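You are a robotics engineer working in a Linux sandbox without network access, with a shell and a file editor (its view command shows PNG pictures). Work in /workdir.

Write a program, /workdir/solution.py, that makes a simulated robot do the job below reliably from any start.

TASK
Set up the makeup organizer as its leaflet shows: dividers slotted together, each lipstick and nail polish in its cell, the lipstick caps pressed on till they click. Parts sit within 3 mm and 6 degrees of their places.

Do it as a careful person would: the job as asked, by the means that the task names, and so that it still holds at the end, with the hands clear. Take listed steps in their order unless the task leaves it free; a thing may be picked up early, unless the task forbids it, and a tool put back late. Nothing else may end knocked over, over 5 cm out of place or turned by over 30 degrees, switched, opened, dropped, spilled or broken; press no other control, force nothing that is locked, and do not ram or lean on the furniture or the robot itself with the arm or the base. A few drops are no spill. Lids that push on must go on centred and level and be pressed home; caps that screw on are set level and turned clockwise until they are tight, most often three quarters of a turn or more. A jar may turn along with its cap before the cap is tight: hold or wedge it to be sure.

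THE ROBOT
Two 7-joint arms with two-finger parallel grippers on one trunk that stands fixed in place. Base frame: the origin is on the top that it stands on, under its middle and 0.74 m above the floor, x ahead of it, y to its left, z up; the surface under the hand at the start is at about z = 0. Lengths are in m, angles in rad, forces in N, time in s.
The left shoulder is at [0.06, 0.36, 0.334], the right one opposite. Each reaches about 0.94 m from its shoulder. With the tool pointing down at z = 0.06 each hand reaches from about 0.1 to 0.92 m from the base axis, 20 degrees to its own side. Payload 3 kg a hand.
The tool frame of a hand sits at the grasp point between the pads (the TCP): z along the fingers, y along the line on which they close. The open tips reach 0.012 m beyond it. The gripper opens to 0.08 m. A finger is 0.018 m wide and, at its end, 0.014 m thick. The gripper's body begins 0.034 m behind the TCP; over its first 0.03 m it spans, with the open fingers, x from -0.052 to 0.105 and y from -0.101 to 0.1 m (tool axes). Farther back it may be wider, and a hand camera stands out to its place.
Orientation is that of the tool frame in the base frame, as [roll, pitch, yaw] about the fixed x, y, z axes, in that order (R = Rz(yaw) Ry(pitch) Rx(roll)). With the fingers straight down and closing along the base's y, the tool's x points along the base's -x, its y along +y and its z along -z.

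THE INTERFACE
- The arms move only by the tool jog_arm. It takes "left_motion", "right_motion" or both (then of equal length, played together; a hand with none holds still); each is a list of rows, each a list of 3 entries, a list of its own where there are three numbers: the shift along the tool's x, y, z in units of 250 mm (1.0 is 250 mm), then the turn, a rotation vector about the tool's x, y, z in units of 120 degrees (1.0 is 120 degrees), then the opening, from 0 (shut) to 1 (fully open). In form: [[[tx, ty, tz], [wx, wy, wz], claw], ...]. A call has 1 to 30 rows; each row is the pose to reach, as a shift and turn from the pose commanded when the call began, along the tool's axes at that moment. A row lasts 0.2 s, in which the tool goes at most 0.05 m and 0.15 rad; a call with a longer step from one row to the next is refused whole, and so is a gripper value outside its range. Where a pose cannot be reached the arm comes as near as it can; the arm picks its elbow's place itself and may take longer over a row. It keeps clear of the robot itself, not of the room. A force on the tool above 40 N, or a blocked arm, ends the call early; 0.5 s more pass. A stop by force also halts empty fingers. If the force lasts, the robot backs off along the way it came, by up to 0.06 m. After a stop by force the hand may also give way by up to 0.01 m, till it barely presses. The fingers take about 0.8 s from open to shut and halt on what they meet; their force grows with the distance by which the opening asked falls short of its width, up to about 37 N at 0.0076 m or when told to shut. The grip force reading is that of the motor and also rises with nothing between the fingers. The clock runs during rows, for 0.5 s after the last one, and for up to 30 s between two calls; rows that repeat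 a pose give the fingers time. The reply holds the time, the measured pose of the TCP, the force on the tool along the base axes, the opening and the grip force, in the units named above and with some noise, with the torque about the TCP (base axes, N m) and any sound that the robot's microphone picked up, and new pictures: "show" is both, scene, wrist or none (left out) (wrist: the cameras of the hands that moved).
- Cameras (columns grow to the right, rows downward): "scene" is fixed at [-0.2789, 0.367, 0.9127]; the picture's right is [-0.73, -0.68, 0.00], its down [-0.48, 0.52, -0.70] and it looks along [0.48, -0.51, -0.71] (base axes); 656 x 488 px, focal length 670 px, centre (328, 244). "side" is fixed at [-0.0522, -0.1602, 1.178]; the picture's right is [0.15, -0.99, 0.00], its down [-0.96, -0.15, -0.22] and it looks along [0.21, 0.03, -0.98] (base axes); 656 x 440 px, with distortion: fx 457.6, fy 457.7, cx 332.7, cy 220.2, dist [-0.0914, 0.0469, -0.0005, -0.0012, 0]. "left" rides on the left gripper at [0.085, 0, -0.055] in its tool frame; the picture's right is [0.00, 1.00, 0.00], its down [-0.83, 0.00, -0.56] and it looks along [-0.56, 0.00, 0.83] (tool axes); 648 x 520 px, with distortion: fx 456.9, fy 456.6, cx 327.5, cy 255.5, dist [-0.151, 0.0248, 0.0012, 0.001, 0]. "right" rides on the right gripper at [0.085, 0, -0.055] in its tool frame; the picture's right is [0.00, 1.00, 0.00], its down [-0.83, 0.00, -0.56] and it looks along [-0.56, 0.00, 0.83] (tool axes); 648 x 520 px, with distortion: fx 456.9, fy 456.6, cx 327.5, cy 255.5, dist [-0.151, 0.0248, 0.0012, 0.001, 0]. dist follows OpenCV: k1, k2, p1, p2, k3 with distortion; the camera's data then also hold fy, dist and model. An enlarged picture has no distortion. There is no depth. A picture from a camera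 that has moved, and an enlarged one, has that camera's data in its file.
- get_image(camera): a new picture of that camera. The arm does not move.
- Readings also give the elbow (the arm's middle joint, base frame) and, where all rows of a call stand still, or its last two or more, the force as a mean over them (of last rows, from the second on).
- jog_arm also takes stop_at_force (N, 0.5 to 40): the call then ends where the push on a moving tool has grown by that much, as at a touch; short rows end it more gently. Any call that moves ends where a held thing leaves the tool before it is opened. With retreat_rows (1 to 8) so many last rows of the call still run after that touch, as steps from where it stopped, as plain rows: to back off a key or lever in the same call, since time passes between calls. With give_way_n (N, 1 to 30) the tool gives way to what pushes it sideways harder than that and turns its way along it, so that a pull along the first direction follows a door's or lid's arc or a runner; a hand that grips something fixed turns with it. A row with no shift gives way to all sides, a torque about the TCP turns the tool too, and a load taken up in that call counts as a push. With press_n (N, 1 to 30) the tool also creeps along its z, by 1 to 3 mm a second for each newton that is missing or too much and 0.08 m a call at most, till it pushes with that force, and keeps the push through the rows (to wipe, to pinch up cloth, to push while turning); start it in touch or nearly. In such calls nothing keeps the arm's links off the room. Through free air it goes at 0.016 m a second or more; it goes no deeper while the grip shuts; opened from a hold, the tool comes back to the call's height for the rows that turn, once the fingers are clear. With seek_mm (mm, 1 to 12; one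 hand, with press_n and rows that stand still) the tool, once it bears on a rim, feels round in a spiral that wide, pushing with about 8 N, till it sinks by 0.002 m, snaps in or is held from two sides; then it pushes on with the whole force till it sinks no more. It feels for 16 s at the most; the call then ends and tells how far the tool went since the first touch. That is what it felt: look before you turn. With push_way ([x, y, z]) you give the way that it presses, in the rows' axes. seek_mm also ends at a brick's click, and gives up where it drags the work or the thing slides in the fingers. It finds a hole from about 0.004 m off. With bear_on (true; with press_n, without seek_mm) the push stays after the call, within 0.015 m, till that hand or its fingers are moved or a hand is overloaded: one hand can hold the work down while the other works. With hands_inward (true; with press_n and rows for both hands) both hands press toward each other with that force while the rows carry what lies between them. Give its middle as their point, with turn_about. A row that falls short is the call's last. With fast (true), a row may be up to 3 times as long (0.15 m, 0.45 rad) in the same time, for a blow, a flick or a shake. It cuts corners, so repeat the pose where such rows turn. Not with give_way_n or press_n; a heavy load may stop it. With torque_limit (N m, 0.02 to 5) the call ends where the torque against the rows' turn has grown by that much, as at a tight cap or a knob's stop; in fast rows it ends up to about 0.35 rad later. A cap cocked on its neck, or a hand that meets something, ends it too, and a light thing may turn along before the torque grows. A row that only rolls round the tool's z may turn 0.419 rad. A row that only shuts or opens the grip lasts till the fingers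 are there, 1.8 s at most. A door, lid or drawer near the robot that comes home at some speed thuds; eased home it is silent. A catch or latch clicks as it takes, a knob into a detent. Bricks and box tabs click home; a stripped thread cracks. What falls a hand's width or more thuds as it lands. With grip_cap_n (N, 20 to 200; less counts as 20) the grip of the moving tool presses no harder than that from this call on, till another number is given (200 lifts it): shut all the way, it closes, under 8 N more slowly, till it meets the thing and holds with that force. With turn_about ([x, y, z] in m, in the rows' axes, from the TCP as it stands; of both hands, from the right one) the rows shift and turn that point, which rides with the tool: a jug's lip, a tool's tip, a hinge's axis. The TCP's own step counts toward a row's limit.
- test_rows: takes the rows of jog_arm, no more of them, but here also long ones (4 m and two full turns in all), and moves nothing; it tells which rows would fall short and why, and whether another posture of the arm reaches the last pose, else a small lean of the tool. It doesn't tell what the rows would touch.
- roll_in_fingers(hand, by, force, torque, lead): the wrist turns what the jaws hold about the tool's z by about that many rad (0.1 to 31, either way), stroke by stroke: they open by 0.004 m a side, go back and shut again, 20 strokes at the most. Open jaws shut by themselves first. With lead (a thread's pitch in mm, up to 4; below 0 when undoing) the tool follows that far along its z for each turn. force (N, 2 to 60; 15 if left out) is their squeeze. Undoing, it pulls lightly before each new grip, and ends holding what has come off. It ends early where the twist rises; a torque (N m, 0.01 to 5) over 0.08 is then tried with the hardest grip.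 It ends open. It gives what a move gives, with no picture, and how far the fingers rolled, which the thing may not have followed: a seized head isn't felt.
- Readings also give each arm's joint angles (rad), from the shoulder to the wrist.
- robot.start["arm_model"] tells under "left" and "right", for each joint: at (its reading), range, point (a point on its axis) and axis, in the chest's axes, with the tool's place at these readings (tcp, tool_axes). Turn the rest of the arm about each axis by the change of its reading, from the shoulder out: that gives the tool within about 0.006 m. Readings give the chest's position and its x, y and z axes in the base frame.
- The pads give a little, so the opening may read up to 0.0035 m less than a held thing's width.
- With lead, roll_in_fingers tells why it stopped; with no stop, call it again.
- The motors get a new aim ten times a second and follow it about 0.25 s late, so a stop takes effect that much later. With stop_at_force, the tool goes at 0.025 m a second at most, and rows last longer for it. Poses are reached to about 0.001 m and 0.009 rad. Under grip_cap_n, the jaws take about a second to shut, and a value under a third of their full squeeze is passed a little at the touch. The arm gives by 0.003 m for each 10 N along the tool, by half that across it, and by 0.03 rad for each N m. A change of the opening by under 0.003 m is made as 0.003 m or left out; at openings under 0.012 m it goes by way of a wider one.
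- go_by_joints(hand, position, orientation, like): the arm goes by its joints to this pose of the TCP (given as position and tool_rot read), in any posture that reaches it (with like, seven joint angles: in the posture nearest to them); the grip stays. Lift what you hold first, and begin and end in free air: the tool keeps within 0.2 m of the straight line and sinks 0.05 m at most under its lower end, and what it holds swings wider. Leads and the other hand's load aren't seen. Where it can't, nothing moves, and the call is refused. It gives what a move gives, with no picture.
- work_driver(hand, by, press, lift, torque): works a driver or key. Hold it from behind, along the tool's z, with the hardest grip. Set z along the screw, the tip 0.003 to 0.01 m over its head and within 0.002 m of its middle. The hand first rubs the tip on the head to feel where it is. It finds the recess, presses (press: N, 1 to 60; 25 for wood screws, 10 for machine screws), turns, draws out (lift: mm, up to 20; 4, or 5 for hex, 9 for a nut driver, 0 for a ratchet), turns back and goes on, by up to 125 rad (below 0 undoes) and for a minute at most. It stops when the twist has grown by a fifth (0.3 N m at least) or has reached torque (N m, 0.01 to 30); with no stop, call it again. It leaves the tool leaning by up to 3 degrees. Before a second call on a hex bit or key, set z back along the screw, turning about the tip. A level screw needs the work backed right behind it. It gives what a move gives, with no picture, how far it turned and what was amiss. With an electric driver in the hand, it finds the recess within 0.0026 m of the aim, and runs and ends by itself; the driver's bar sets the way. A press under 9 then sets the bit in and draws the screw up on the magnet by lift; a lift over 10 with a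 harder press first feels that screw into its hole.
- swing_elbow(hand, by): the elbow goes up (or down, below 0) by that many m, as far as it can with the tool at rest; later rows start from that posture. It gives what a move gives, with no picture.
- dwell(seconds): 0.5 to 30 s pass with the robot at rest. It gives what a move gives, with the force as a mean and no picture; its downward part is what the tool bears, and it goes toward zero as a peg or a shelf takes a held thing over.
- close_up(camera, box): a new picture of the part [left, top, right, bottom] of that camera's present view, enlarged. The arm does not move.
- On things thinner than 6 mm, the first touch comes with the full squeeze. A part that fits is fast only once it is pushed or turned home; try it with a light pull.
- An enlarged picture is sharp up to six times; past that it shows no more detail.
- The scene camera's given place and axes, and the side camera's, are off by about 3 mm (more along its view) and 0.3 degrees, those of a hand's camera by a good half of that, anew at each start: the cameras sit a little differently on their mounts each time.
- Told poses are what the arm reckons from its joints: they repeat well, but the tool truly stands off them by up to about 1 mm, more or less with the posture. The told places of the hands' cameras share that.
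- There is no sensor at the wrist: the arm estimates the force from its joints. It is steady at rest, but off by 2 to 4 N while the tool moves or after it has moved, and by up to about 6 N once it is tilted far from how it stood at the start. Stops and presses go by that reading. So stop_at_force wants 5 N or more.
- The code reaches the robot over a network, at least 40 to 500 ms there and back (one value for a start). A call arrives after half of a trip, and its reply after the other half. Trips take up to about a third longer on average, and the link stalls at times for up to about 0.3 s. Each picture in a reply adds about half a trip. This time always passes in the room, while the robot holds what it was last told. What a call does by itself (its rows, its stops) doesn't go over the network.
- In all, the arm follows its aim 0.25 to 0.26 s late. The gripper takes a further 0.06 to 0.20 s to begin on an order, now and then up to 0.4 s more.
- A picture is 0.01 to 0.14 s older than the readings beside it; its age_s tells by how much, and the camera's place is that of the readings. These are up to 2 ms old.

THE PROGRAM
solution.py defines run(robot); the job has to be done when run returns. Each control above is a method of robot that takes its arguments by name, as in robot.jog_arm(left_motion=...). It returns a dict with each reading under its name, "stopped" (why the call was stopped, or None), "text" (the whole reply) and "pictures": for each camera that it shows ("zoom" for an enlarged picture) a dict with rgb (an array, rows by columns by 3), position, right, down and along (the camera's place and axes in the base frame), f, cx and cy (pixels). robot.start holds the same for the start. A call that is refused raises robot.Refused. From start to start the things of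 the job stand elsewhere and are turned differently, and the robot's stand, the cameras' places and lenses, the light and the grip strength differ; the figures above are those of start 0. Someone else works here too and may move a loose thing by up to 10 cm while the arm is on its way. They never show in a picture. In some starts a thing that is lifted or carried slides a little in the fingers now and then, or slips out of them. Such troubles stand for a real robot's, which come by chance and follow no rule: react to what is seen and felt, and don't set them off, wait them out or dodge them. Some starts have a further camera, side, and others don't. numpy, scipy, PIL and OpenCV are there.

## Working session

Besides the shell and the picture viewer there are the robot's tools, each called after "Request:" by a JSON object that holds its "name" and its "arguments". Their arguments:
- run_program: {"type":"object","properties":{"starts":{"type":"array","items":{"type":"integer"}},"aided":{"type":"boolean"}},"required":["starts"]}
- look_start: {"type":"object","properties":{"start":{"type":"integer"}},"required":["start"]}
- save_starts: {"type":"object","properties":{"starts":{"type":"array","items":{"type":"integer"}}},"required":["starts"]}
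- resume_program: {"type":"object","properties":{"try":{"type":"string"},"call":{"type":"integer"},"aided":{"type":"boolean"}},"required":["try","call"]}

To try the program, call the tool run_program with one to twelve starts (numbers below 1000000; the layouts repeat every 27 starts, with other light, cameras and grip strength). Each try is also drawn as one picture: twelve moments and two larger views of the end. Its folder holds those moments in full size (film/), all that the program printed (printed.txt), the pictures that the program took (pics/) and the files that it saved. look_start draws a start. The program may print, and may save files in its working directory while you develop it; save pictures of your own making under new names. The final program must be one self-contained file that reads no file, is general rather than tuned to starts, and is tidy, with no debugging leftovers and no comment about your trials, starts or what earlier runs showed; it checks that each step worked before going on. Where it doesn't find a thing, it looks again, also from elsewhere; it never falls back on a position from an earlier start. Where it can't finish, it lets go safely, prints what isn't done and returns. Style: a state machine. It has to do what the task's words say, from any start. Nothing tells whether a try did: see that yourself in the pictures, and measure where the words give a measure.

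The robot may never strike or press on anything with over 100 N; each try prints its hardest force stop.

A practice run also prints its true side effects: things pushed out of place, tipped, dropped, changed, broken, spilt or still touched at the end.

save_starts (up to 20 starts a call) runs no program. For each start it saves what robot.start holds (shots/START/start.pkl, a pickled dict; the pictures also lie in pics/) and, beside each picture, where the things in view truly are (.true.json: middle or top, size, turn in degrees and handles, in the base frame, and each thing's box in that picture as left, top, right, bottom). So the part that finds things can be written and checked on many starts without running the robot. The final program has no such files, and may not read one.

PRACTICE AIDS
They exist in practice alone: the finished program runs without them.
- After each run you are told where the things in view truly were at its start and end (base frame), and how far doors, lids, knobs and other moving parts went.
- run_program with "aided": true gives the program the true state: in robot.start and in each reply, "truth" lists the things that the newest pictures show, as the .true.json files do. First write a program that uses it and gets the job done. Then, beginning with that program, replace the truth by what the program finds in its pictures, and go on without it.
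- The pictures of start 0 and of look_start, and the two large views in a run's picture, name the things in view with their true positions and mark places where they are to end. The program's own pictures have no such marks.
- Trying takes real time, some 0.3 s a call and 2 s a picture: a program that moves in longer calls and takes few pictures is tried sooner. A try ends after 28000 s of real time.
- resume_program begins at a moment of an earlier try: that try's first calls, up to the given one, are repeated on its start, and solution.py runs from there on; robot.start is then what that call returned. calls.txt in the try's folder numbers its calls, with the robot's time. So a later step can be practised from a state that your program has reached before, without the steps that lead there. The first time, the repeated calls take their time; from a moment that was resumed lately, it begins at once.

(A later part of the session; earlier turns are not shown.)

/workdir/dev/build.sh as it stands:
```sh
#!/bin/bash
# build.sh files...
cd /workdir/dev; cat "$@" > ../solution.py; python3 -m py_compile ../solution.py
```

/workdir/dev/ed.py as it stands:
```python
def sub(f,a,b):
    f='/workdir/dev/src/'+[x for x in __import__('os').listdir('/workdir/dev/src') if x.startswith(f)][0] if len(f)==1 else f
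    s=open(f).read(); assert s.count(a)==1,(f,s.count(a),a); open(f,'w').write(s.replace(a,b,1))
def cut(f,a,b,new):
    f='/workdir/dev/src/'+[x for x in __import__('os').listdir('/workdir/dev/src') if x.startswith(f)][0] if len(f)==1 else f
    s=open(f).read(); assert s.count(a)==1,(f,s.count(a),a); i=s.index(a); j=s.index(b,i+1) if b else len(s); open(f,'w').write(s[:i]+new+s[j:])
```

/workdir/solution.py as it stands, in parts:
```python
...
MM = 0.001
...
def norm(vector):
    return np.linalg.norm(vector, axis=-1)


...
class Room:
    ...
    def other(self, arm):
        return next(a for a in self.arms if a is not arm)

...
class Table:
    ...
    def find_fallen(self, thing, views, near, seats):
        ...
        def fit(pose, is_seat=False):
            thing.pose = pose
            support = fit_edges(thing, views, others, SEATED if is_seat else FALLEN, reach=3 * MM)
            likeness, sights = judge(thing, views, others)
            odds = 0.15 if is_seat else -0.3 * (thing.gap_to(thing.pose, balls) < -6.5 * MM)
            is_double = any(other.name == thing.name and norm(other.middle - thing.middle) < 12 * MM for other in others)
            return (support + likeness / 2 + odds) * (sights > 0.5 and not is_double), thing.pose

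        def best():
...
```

```bash
cd /workdir/dev; cat src/a_geom.py; sed -n '1,/^class Room/p' src/b_arm.py
```

```text
"""Set up the makeup organizer: dividers, lipsticks, caps, nail polishes.

Lengths are in metres and angles in radians. A pose is a 4 x 4 matrix in the base frame.
"""
import collections
import contextlib
import functools
import itertools
import math

import cv2
import numpy as np
from scipy.spatial.transform import Rotation

MM = 0.001
DEG = math.pi / 180
X, Y, Z = 0, 1, 2
UP = np.array([0.0, 0.0, 1.0])
CIRCLE = np.radians(np.arange(0, 360, 15))


class Setback(Exception):
    """A step did not work; the job looks again and decides anew."""


# ---------------------------------------------------------------- geometry

def rot(axis, angle):
    """Rotation matrices about a coordinate axis, for one angle or an array of them."""
    angle = np.asarray(angle, float)
    cos, sin = np.cos(angle), np.sin(angle)
    i, j = (axis + 1) % 3, (axis + 2) % 3
    matrix = np.zeros(angle.shape + (3, 3))
    matrix[..., axis, axis] = 1
    matrix[..., i, i] = matrix[..., j, j] = cos
    matrix[..., j, i], matrix[..., i, j] = sin, -sin
    return matrix


def make_pose(position=(0, 0, 0), rotation=np.eye(3)):
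    pose = np.eye(4)
    pose[:3, :3], pose[:3, 3] = rotation, position
    return pose


def shift(x=0.0, y=0.0, z=0.0):
    return make_pose((x, y, z))


def turn(axis, angle):
    return make_pose(rotation=rot(axis, angle))


def inverse(pose):
    return make_pose(-pose[:3, :3].T @ pose[:3, 3], pose[:3, :3].T)


def apply(pose, points):
    return np.asarray(points, float) @ pose[:3, :3].T + pose[:3, 3]


def twist_pose(twist):
    """The pose for a shift and a rotation vector, given as six numbers."""
    return make_pose(twist[:3], Rotation.from_rotvec(twist[3:]).as_matrix())


def twist_between(start, end):
    """The shift and rotation vector from one pose to another, in the axes of the first."""
    step = inverse(start) @ end
    return np.concatenate([step[:3, 3], Rotation.from_matrix(step[:3, :3]).as_rotvec()])


def adjoint(pose):
    """The matrix that takes a small twist from a pose's own axes to those in which the pose is given."""
    rotation = pose[:3, :3]
    return np.block([[rotation, np.cross(pose[:3, 3], rotation.T).T], [np.zeros((3, 3)), rotation]])


def above(pose, height, way=UP):
    return shift(*way * height) @ pose


def line_between(start, end, step=0.02):
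    """Poses along a straight move, without its start."""
    twist = twist_between(start, end)
    count = max(1, math.ceil(max(norm(twist[:3]), 0.1 * norm(twist[3:])) / step))
    return [start @ twist_pose(twist * k / count) for k in range(1, count + 1)]


def norm(vector):
    return np.linalg.norm(vector, axis=-1)


def unit(vector):
    vector = np.asarray(vector, float)
    return vector / np.maximum(norm(vector), 1e-12)[..., None]


def wrap(angle, period=2 * math.pi):
    return (angle + period / 2) % period - period / 2


def heading(vector):
    return math.atan2(vector[Y], vector[X])


TOOL_DOWN = turn(Y, math.pi)


# ---------------------------------------------------------------- the arms and what they may hit

UPPER_ARM = np.array([0.0825, 0, 0.316])
FOREARM = np.array([-0.0825, 0, 0.384])
WRIST_TO_TOOL = np.array([-0.088, 0, 0.207])
PARKED = np.array([-0.8, -0.3, 0.0, 2.35, 0.0, 1.09, -0.3])
READY = np.array([0.2, -0.35, 0.0, 2.4, 0.0, 1.09, 0.0])

# Balls that cover the right arm: link, centre in that link's frame, radius. The left arm mirrors it.
BALLS = np.array([
    (0, 0, 0, -0.30, 0.075), (0, -0.07, 0, -0.29, 0.08), (0, 0, 0, -0.24, 0.068), (0, 0, 0, -0.18, 0.06),
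    (0, 0, 0, -0.12, 0.06), (1, 0, -0.08, 0, 0.06), (1, 0, -0.03, 0, 0.062), (1, 0, -0.025, -0.07, 0.06),
    (2, 0, 0.03, 0, 0.062), (2, 0, 0.08, 0, 0.06), (2, 0, 0.025, 0.07, 0.06), (2, 0, 0, 0.12, 0.06),
    (2, 0, 0, 0.17, 0.06), (3, 0, 0, 0.216, 0.06), (3, 0.03, 0.015, 0.265, 0.055),
    (3, 0.0825, 0.06, 0.316, 0.055), (3, 0.0825, 0.02, 0.316, 0.055), (4, 0, -0.02, 0, 0.055),
    (4, 0, -0.06, 0, 0.055), (4, -0.06, -0.01, 0.05, 0.055), (4, -0.0825, 0, 0.1, 0.06),
    (5, 0, 0, -0.22, 0.06), (5, 0, 0.04, -0.175, 0.05), (5, 0, 0.078, -0.125, 0.036),
    (5, 0, 0.088, -0.07, 0.036), (5, 0, 0.075, 0, 0.055), (6, 0, 0, 0, 0.052), (6, -0.085, 0, 0.01, 0.048),
    (6, -0.085, 0, -0.035, 0.05), (7, 0, 0, -0.135, 0.048), (7, 0, 0.075, -0.088, 0.03),
    (7, 0, -0.075, -0.088, 0.03), (7, 0, 0, -0.08, 0.035), (7, 0, 0.078, -0.058, 0.027),
    (7, 0, -0.078, -0.058, 0.027), (7, 0.087, 0, -0.058, 0.025), (7, -0.025, 0.025, -0.07, 0.035),
    (7, -0.025, -0.025, -0.07, 0.035)])
BALL_LINK, BALL_CENTRE, BALL_RADIUS = BALLS[:, 0].astype(int), BALLS[:, 1:4], BALLS[:, 4]
OWN_PAIRS = np.array([(i, j) for i, j in itertools.combinations(range(len(BALLS)), 2)
                      if (BALL_LINK[i] <= 2 and BALL_LINK[j] >= 5) or (BALL_LINK[i] <= 3 and BALL_LINK[j] >= 6)
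                      or (BALL_LINK[i] == 5 and BALL_CENTRE[i, Z] < -0.1 and BALL_CENTRE[j, Z] > -0.1
                          and BALL_LINK[j] == 7)])
TRUNK = np.array([(0.015 - 0.225 * z, 0, z, 0.025) for z in np.arange(0.1, 0.76, 0.03)]
                 + [(x, 0, 0.08, 0.032) for x in (-0.09, -0.05, -0.01, 0.035)] + [(0, 0, 0.025, 0.05)]
                 + [(-0.14, y, 0.82, 0.07) for y in (-0.05, 0, 0.05)])
# The robot keeps an arm further from its own foot, and from all below the other shoulder, than from the other links.
OWN_BERTH = BALL_RADIUS + 0.013 * ((BALL_LINK == 0) & (BALL_CENTRE[:, Z] < -0.2))
OTHER_BERTH = BALL_RADIUS + np.where(BALL_LINK == 0, 0.023, 0.008)
ABOVE_THINGS, ABOVE_LEAFLET = 0.07, 0.27
ARM_MARGIN = 0.012
HAND_MARGIN = 0.022
JOINT_WEIGHTS = np.array([1, 1, 1, 1, 0.6, 0.6, 0.3])
FULL_OPENING = 0.08


def hand_boxes(opening):
    """The lowest and highest corners of boxes that cover a hand, in its tool frame."""
    half = opening / 2
    return np.array([
        [(-0.032, -0.102, -0.125), (0.032, 0.102, -0.034)],
        [(-0.045, -0.045, -0.21), (0.045, 0.045, -0.1)],
        [(-0.052, -0.05, -0.1), (-0.03, 0.05, -0.043)],
        [(0.03, -0.018, -0.09), (0.09, 0.018, -0.046)],
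        [(0.09, -0.018, -0.09), (0.104, 0.018, -0.055)],
        [(-0.009, half, -0.008), (0.009, half + 0.0145, 0.012)],
        [(-0.009, -half - 0.0145, -0.008), (0.009, -half, 0.012)],
        [(-0.0105, half, -0.034), (0.0105, half + 0.026, -0.008)],
        [(-0.0105, -half - 0.026, -0.034), (0.0105, -half, -0.008)]])


def box_corners(boxes):
    picks = np.array(list(itertools.product((0, 1), repeat=3)))
    return boxes[:, picks, np.arange(3)].reshape(-1, 3)


def box_gap(boxes, pose, balls):
    """The least distance between boxes that ride on a pose and balls (x, y, z, radius)."""
    local = (balls[:, :3] - pose[:3, 3]) @ pose[:3, :3]
    reach = 0.04 + balls[:, 3:]
    near = ((local > boxes[:, 0].min(0) - reach) & (local < boxes[:, 1].max(0) + reach)).all(1)
    if not near.any():
        return 0.04
    local = local[near, None]
    beyond = np.maximum(boxes[:, 0] - local, local - boxes[:, 1])
    distance = norm(np.maximum(beyond, 0)) + np.minimum(beyond.max(-1), 0)
    return min(0.04, (distance - balls[near, 3:]).min())


class Arm:
    """One arm's kinematics, and what it was last told."""

    def __init__(self, name, start):
        model = start["arm_model"][name]
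        self.name = name
        self.shoulder = np.array(start["chest position"]) + model["point"][0]
        self.mirror = np.array([1.0, np.sign(model["axis"][0][Z]), 1.0])
        self.limits = np.array(model["range"])
        self.joints = self.pose = self.aim = self.force = self.gap = None
        self.opening = FULL_OPENING
        self.load = self.held_gap = None
        self.mount_error = np.eye(4)
        self.calibrated = False
        self.mat_tint = None

    def read(self, reply):
        name = self.name
        self.joints = np.array(reply[name + "_joint angles"])
        self.pose = make_pose(reply[name + "_position"],
                              Rotation.from_euler("xyz", reply[name + "_tool_rot"]).as_matrix())
        self.force = np.array(reply[name + "_ft_force"])
        self.gap = reply[name + "_finger_gap"]

    @staticmethod
    def chain(joints):
        """Origins and axes of the links of a right arm, about its shoulder."""
        axes = [np.broadcast_to(np.eye(3), joints.shape[:-1] + (3, 3))]
        for k in range(7):
            axes.append(axes[-1] @ rot(Y if k % 2 else Z, joints[..., k]))
        elbow = axes[3] @ UPPER_ARM
        wrist = elbow + axes[4] @ FOREARM
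        return [0 * elbow] * 4 + [elbow, wrist, wrist, wrist + axes[6] @ WRIST_TO_TOOL], axes

    def to_chain(self, pose):
        return (pose[:3, 3] - self.shoulder) * self.mirror, pose[:3, :3] * np.outer(self.mirror, self.mirror)

    def tool_at(self, joints):
        origins, axes = self.chain(joints)
        poses = np.tile(np.eye(4), joints.shape[:-1] + (1, 1))
        poses[..., :3, :3] = axes[7] * np.outer(self.mirror, self.mirror)
        poses[..., :3, 3] = origins[7] * self.mirror + self.shoulder
        return poses

    def ball_centres(self, joints):
        origins, axes = self.chain(joints)
        origins, axes = np.stack(origins, -2)[..., BALL_LINK, :], np.stack(axes, -3)[..., BALL_LINK, :, :]
        return (origins + (axes @ BALL_CENTRE[:, :, None])[..., 0]) * self.mirror + self.shoulder

    def balls(self, joints=None):
        return np.column_stack([self.ball_centres(self.joints if joints is None else joints), BALL_RADIUS])

    def joint_room(self, joints):
        return np.minimum(joints - self.limits[:, 0], self.limits[:, 1] - joints).min(-1)

    def postures(self, pose):
        """The joint angles that reach a pose, for a sweep of the last joint."""
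        position, rotation = self.to_chain(pose)
        q7 = np.arange(self.limits[6, 0], self.limits[6, 1], 0.04)
        hand = rotation @ rot(Z, -q7)
        wrist = position - hand @ WRIST_TO_TOOL
        upper, fore = norm(UPPER_ARM), norm(FOREARM)
        bend = (norm(wrist) ** 2 - upper ** 2 - fore ** 2) / (2 * upper * fore)
        q4 = (np.arccos(np.clip(bend, -1, 1)) + math.atan2(UPPER_ARM[X], UPPER_ARM[Z])
              - math.atan2(FOREARM[X], FOREARM[Z]))
        in_forearm = rot(Y, -q4) @ UPPER_ARM + FOREARM
        in_hand = np.einsum("nji,nj->ni", hand, wrist)
        sine = -in_hand[:, Y] / in_forearm[:, X]
        valid = (abs(bend) < 1) & (abs(sine) < 1)
        hand, q4, q7, in_forearm, in_hand, sine = (a[valid] for a in (hand, q4, q7, in_forearm, in_hand, sine))
        found = []
        for q5 in (np.arcsin(sine), wrap(math.pi - np.arcsin(sine))):
            q6 = wrap(np.arctan2(in_forearm[:, X] * np.cos(q5), in_forearm[:, Z])
                      - np.arctan2(in_hand[:, X], in_hand[:, Z]))
            axes = hand @ rot(Y, -q6) @ rot(Z, -q5) @ rot(Y, -q4)
            q1 = np.arctan2(axes[:, Y, Z], axes[:, X, Z])
            q2 = np.arccos(np.clip(axes[:, Z, Z], -1, 1))
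            q3 = np.arctan2(axes[:, Z, Y], -axes[:, Z, X])
            found.append(np.column_stack([q1, q2, q3, q4, q5, q6, q7]))
            found.append(np.column_stack([wrap(q1 + math.pi), -q2, wrap(q3 + math.pi), q4, q5, q6, q7]))
        found = np.concatenate(found)
        return found[self.joint_room(found) > 0]

    def follow(self, joints, pose):
        """The least change of these postures that brings the tool to a nearby pose, and which got there."""
        position, rotation = self.to_chain(pose)
        for _ in range(4):
            origins, axes = self.chain(joints)
            error = np.hstack([position - origins[7],
                               Rotation.from_matrix(rotation @ axes[7].transpose(0, 2, 1)).as_rotvec()])
            lines = np.stack([axes[k + 1][..., Y if k % 2 else Z] for k in range(7)], 1)
            levers = origins[7][:, None] - np.stack(origins[1:], 1)
            jacobian = np.concatenate([np.cross(lines, levers), lines], 2)
            normal = jacobian.transpose(0, 2, 1) @ jacobian + 1e-5 * np.eye(6)
            joints = joints + (jacobian @ np.linalg.solve(normal, error[..., None]))[..., 0]
        return joints, norm(error) < 0.002

    def strain(self, joints):
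        """How awkward postures are: twisted, stretched or near the end of a joint's range."""
        return (0.4 * abs(joints[..., 2]) + 0.4 * abs(joints[..., 4]) + 0.08 * abs(joints[..., 6] + 0.4)
                + 6 * np.maximum(0.25 - self.joint_room(joints), 0) + 1.5 * np.maximum(1.2 - joints[..., 3], 0)
                + 2 * np.maximum(0.35 - joints[..., 5], 0) + 1.5 * np.maximum(abs(joints[..., 0]) - 1.9, 0))

    def is_near(self, joints, distance):
        """Whether all links are within a distance of where they are in a posture."""
        return norm(self.ball_centres(joints) - self.ball_centres(self.joints)).max() < distance


class Room:
```

```bash
cd /workdir/dev; sed -n '1,/^class Thing/p' src/d_things.py; ./build.sh src/*.py; awk 'length>120{print FILENAME": "FNR}' src/*.py
```

```text
# ---------------------------------------------------------------- the things and their shapes

MAT, RED, PINK, ORANGE, PURPLE, GOLD, BLACK, WOOD, DARK_WOOD, WHITE, LABEL = range(11)
COLOURS = {RED: "red", PINK: "pink", ORANGE: "orange", PURPLE: "purple"}
LIPSTICK, CAPPED, POLISH, CAP = "lipstick", "capped lipstick", "nail polish", "lipstick cap"
LONG, SHORT, TRAY, RACK, LEAFLET = "long divider", "short divider", "tray", "rack", "leaflet"
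VAGUE = -1.0
SEAT = {TRAY: 10.3 * MM, RACK: 8 * MM}


def block(x, y, z, material, rounding=0.0):
    """A box between these bounds with edges of this radius, in mm. The edges of a vague one are not measured."""
    bounds = np.sort([x, y, z]) * MM
    return (*bounds.mean(1), *np.diff(bounds)[:, 0] / 2, False, material, rounding * MM)


def barrel(radius, z, material, rounding=0.0):
    return block((-radius, radius), (-radius, radius), z, material)[:6] + (True, material, rounding * MM)


def spans(end, slots, width):
    """The stretches between -end and end that slots of this width leave."""
    bounds = [-end] + [slot + side * width / 2 for slot in slots for side in (-1, 1)] + [end]
    return list(zip(bounds[::2], bounds[1::2]))


class Shape:
    """Boxes and upright cylinders in a thing's own frame, whose origin is in the middle of its foot."""

    def __init__(self, solids):
        self.solids = table = np.array(solids, float)
        self.centres, self.halves = table[:, :3], table[:, 3:6]
        self.round, self.materials, self.rounding = table[:, 6] > 0, table[:, 7].astype(int), table[:, 8]
        self.bounds = np.array([(self.centres - self.halves).min(0), (self.centres + self.halves).max(0)])
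        self.middle = self.bounds.mean(0)
        self.radius = norm(self.bounds[1] - self.middle)
        self.spacing = max(5 * MM, self.radius / 15)
        self.skin = self.sample_skin(self.spacing)

    def sample_skin(self, spacing):
        found = []
        for centre, half, is_round in zip(self.centres, self.halves, self.round):
            steps = [np.linspace(-1, 1, math.ceil(2 * h / spacing) + 1) for h in half]
            grid = np.stack(np.meshgrid(*steps), -1).reshape(-1, 3)
            grid = grid[abs(grid).max(1) == 1]
            if is_round:
                grid[:, :2] = unit(grid[:, :2]) * abs(grid[:, :2]).max(1, keepdims=True)
            found.append(centre + grid * half)
        found = np.concatenate(found)
        return found[np.unique(np.round(found / (spacing / 2)), axis=0, return_index=True)[1]]

    def facets(self):
        """Points scattered all over the surface, with their outward normals and their materials."""
        random, found = np.random.default_rng(0), []
        for eye in unit(random.normal(size=(150, 3))):
            rays = unit(random.uniform(*self.bounds, (3, 3)) - eye)
            depth, solid, face = self.cast(eye, rays)
            hit = np.isfinite(depth)
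            points, solid, face = eye + rays[hit] * depth[hit, None], solid[hit], face[hit]
            axes = np.where((self.round[solid] & (face != Z))[:, None], (1, 1, 0), np.eye(3)[face])
            found.append((points, unit((points - self.centres[solid]) * axes), self.materials[solid]))
        return [np.concatenate(column) for column in zip(*found)]

    def lowest(self, rotation):
        """The height of the shape's lowest point over its origin when it is turned so."""
        reach = self.halves * abs(rotation[Z])
        sideways = np.where(self.round, norm(reach[:, :2]), reach[:, :2].sum(1))
        return (self.centres @ rotation[Z] - sideways - reach[:, Z]).min()

    def cast(self, eye, rays):
        """How far each ray goes till it meets the shape, the solid that it meets, and the axis of that face."""
        start = eye - self.centres
        rays = np.where(abs(rays) < 1e-9, 1e-9, rays)[:, None]
        middle, reach = -start / rays, self.halves / abs(rays)
        if self.round.any():
            flat, sideways = start[self.round, :2], rays[..., :2]
            square = (sideways ** 2).sum(-1)
            closest = -(flat * sideways).sum(-1) / square
            chord = closest ** 2 - ((flat ** 2).sum(-1) - self.halves[self.round, 0] ** 2) / square
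            middle[:, self.round, :2] = closest[..., None]
            reach[:, self.round, :2] = np.sqrt(np.maximum(chord, 0))[..., None]
        near = middle - reach
        enter = near.max(-1)
        enter[(enter >= (middle + reach).min(-1)) | (enter < 0)] = np.inf
        each, solid = np.arange(len(rays)), enter.argmin(1)
        return enter[each, solid], solid, near[each, solid].argmax(-1)

    def edges(self, eye, spacing):
        """Points on the edges and outlines that an eye might see, their directions, and the shifts that round them."""
        found = []

        def add_line(middle, axis, half, inset=(0, 0, 0)):
            count = max(1, round(2 * half / spacing))
            along = np.eye(3)[axis]
            points = middle + np.outer((np.arange(count) + 0.5) / count * 2 - 1, along) * half
            found.append((points, 0 * points + along, 0 * points + inset))

        for centre, half, is_round, radius in zip(self.centres, self.halves, self.round, self.rounding):
            if radius >= 0 and is_round:
                angles = np.linspace(0, 2 * math.pi, max(8, round(2 * math.pi * half[X] / spacing)), endpoint=False)
                frames = rot(Z, angles)
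                for side in (-1, 1):
                    points = centre + frames[..., X] * half[X] + (0, 0, side * half[Z])
                    found.append((points, frames[..., Y], 0 * points))
                    offset = (eye - centre)[:2]
                    if norm(offset) > 1.2 * half[X]:
                        angle = heading(offset) + side * math.acos(half[X] / norm(offset))
                        add_line(centre + rot(Z, angle)[:, X] * half[X], Z, half[Z])
            elif radius >= 0:
                for axis, first, second in itertools.product(range(3), (-1, 1), (-1, 1)):
                    corner = np.roll((0, first, second), axis)
                    sight = (eye - centre - corner * half) * abs(corner)
                    if radius == 0 or (sight * corner).min() < 0:
                        outward = unit(np.cross(sight, np.eye(3)[axis]))
                        inset = radius * (outward * np.sign(outward @ corner) - corner)
                        add_line(centre + corner * half, axis, half[axis] - radius, inset)
        return [np.concatenate(column) for column in zip(*found)]


def tray_solids():
    """The label is on the front wall, at -y."""
    solids = [block((-82.3, 82.3), (-38.3, 38.3), (0, 10.3), WHITE, VAGUE),
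              block((-40, 40), (-44.1, -43), (11.8, 28), LABEL)]
    for side in (-1, 1):
        solids += [block((-87, 87), (side * 38.3, side * 44), (3, 33), WHITE),
                   block((side * 82.3, side * 88), (-38.3, 38.3), (3, 33), WHITE)]
        solids += [block(x, (side * 34.1, side * 38.3), (10.3, 33), WHITE) for x in spans(82.3, (-40, 0, 40), 4.6)]
        solids += [block((side * 78.2, side * 82.3), y, (10.3, 33), WHITE) for y in spans(34.1, (-4,), 4.6)]
    return solids


@functools.lru_cache(maxsize=None)
def shape_of(kind, colour):
    """The shapes of the things. A bevel is a step between two solids."""
    if kind == LIPSTICK:
        return Shape([barrel(12, (0, 35.8), colour), barrel(9, (35.8, 54.8), GOLD), barrel(7.8, (54.8, 56), GOLD),
                      barrel(6.2, (56, 60), colour, VAGUE), barrel(5, (60, 64.8), colour, VAGUE)])
    if kind == CAPPED:
        return Shape([barrel(12, (0, 35.8), colour), barrel(12, (35.8, 69.5), GOLD), barrel(11.1, (69.5, 70.4), GOLD)])
    if kind == POLISH:
        return Shape([block((-15.9, 15.9), (-15.9, 15.9), (0, 35.1), colour, 2.0), barrel(8.7, (35.1, 71.1), BLACK)])
    if kind == CAP:
        return Shape([barrel(12, (0, 33.7), GOLD), barrel(11.1, (33.7, 34.6), GOLD)])
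    if kind == LONG:
        return Shape([block((-81.3, 81.3), (-2, 2), (1.2, 13.5), WOOD), block((-80.1, 80.1), (-2, 2), (0, 1.2), WOOD)]
                     + [block(x, (-2, 2), (13.5, 26.8), WOOD) for x in spans(81.3, (-40, 0, 40), 5.2)]
                     + [block(x, (-2, 2), (26.8, 28), WOOD) for x in spans(80.1, (-40, 0, 40), 7.6)])
    if kind == SHORT:
        return Shape([block((-37.3, 37.3), (-2, 2), (14.5, 28), WOOD)]
                     + [block(x, (-2, 2), (1.2, 14.5), WOOD) for x in spans(37.3, (-4,), 5.1)]
                     + [block(x, (-2, 2), (0, 1.2), WOOD) for x in spans(36.1, (-4,), 7.5)])
    if kind == TRAY:
        return Shape(tray_solids())
    if kind == LEAFLET:
        return Shape([block((0, 3), (-211, 211), (0, 297), WHITE)])
    return Shape([block((-33.7, 33.7), (-77.7, 77.7), (0, 8), DARK_WOOD)]
                 + [block((-33.7, 33.7), y, (8, 18), DARK_WOOD) for y in spans(77.7, (-60, -20, 20, 60), 6)])


class Thing:
src/f_find.py: 236
```

```bash
cd /workdir/dev; cat > /tmp/e.py <<'E'
from ed import *
sub('f',"""            is_double = any(other.name == thing.name and norm(other.middle - thing.middle) < 12 * MM for other in others)
            return (support + likeness / 2 + odds) * (sights > 0.5 and not is_double), thing.pose
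""","""            is_known = any(other.name == thing.name and norm(other.middle - thing.middle) < 12 * MM for other in others)
            return (support + likeness / 2 + odds) * (sights > 0.5 and not is_known), thing.pose
""")
E
./py /tmp/e.py; ./build.sh src/*.py; awk 'length>120{print FILENAME": "FNR}' src/*.py; cp -r src /workdir/tmp/src_035; cp ../solution.py /workdir/tmp/solution_035.py; grep -nE 'dev|debug|pickle|open\(' ../solution.py; wc ../solution.py
```

```text
  2535  15569 129440 ../solution.py
```

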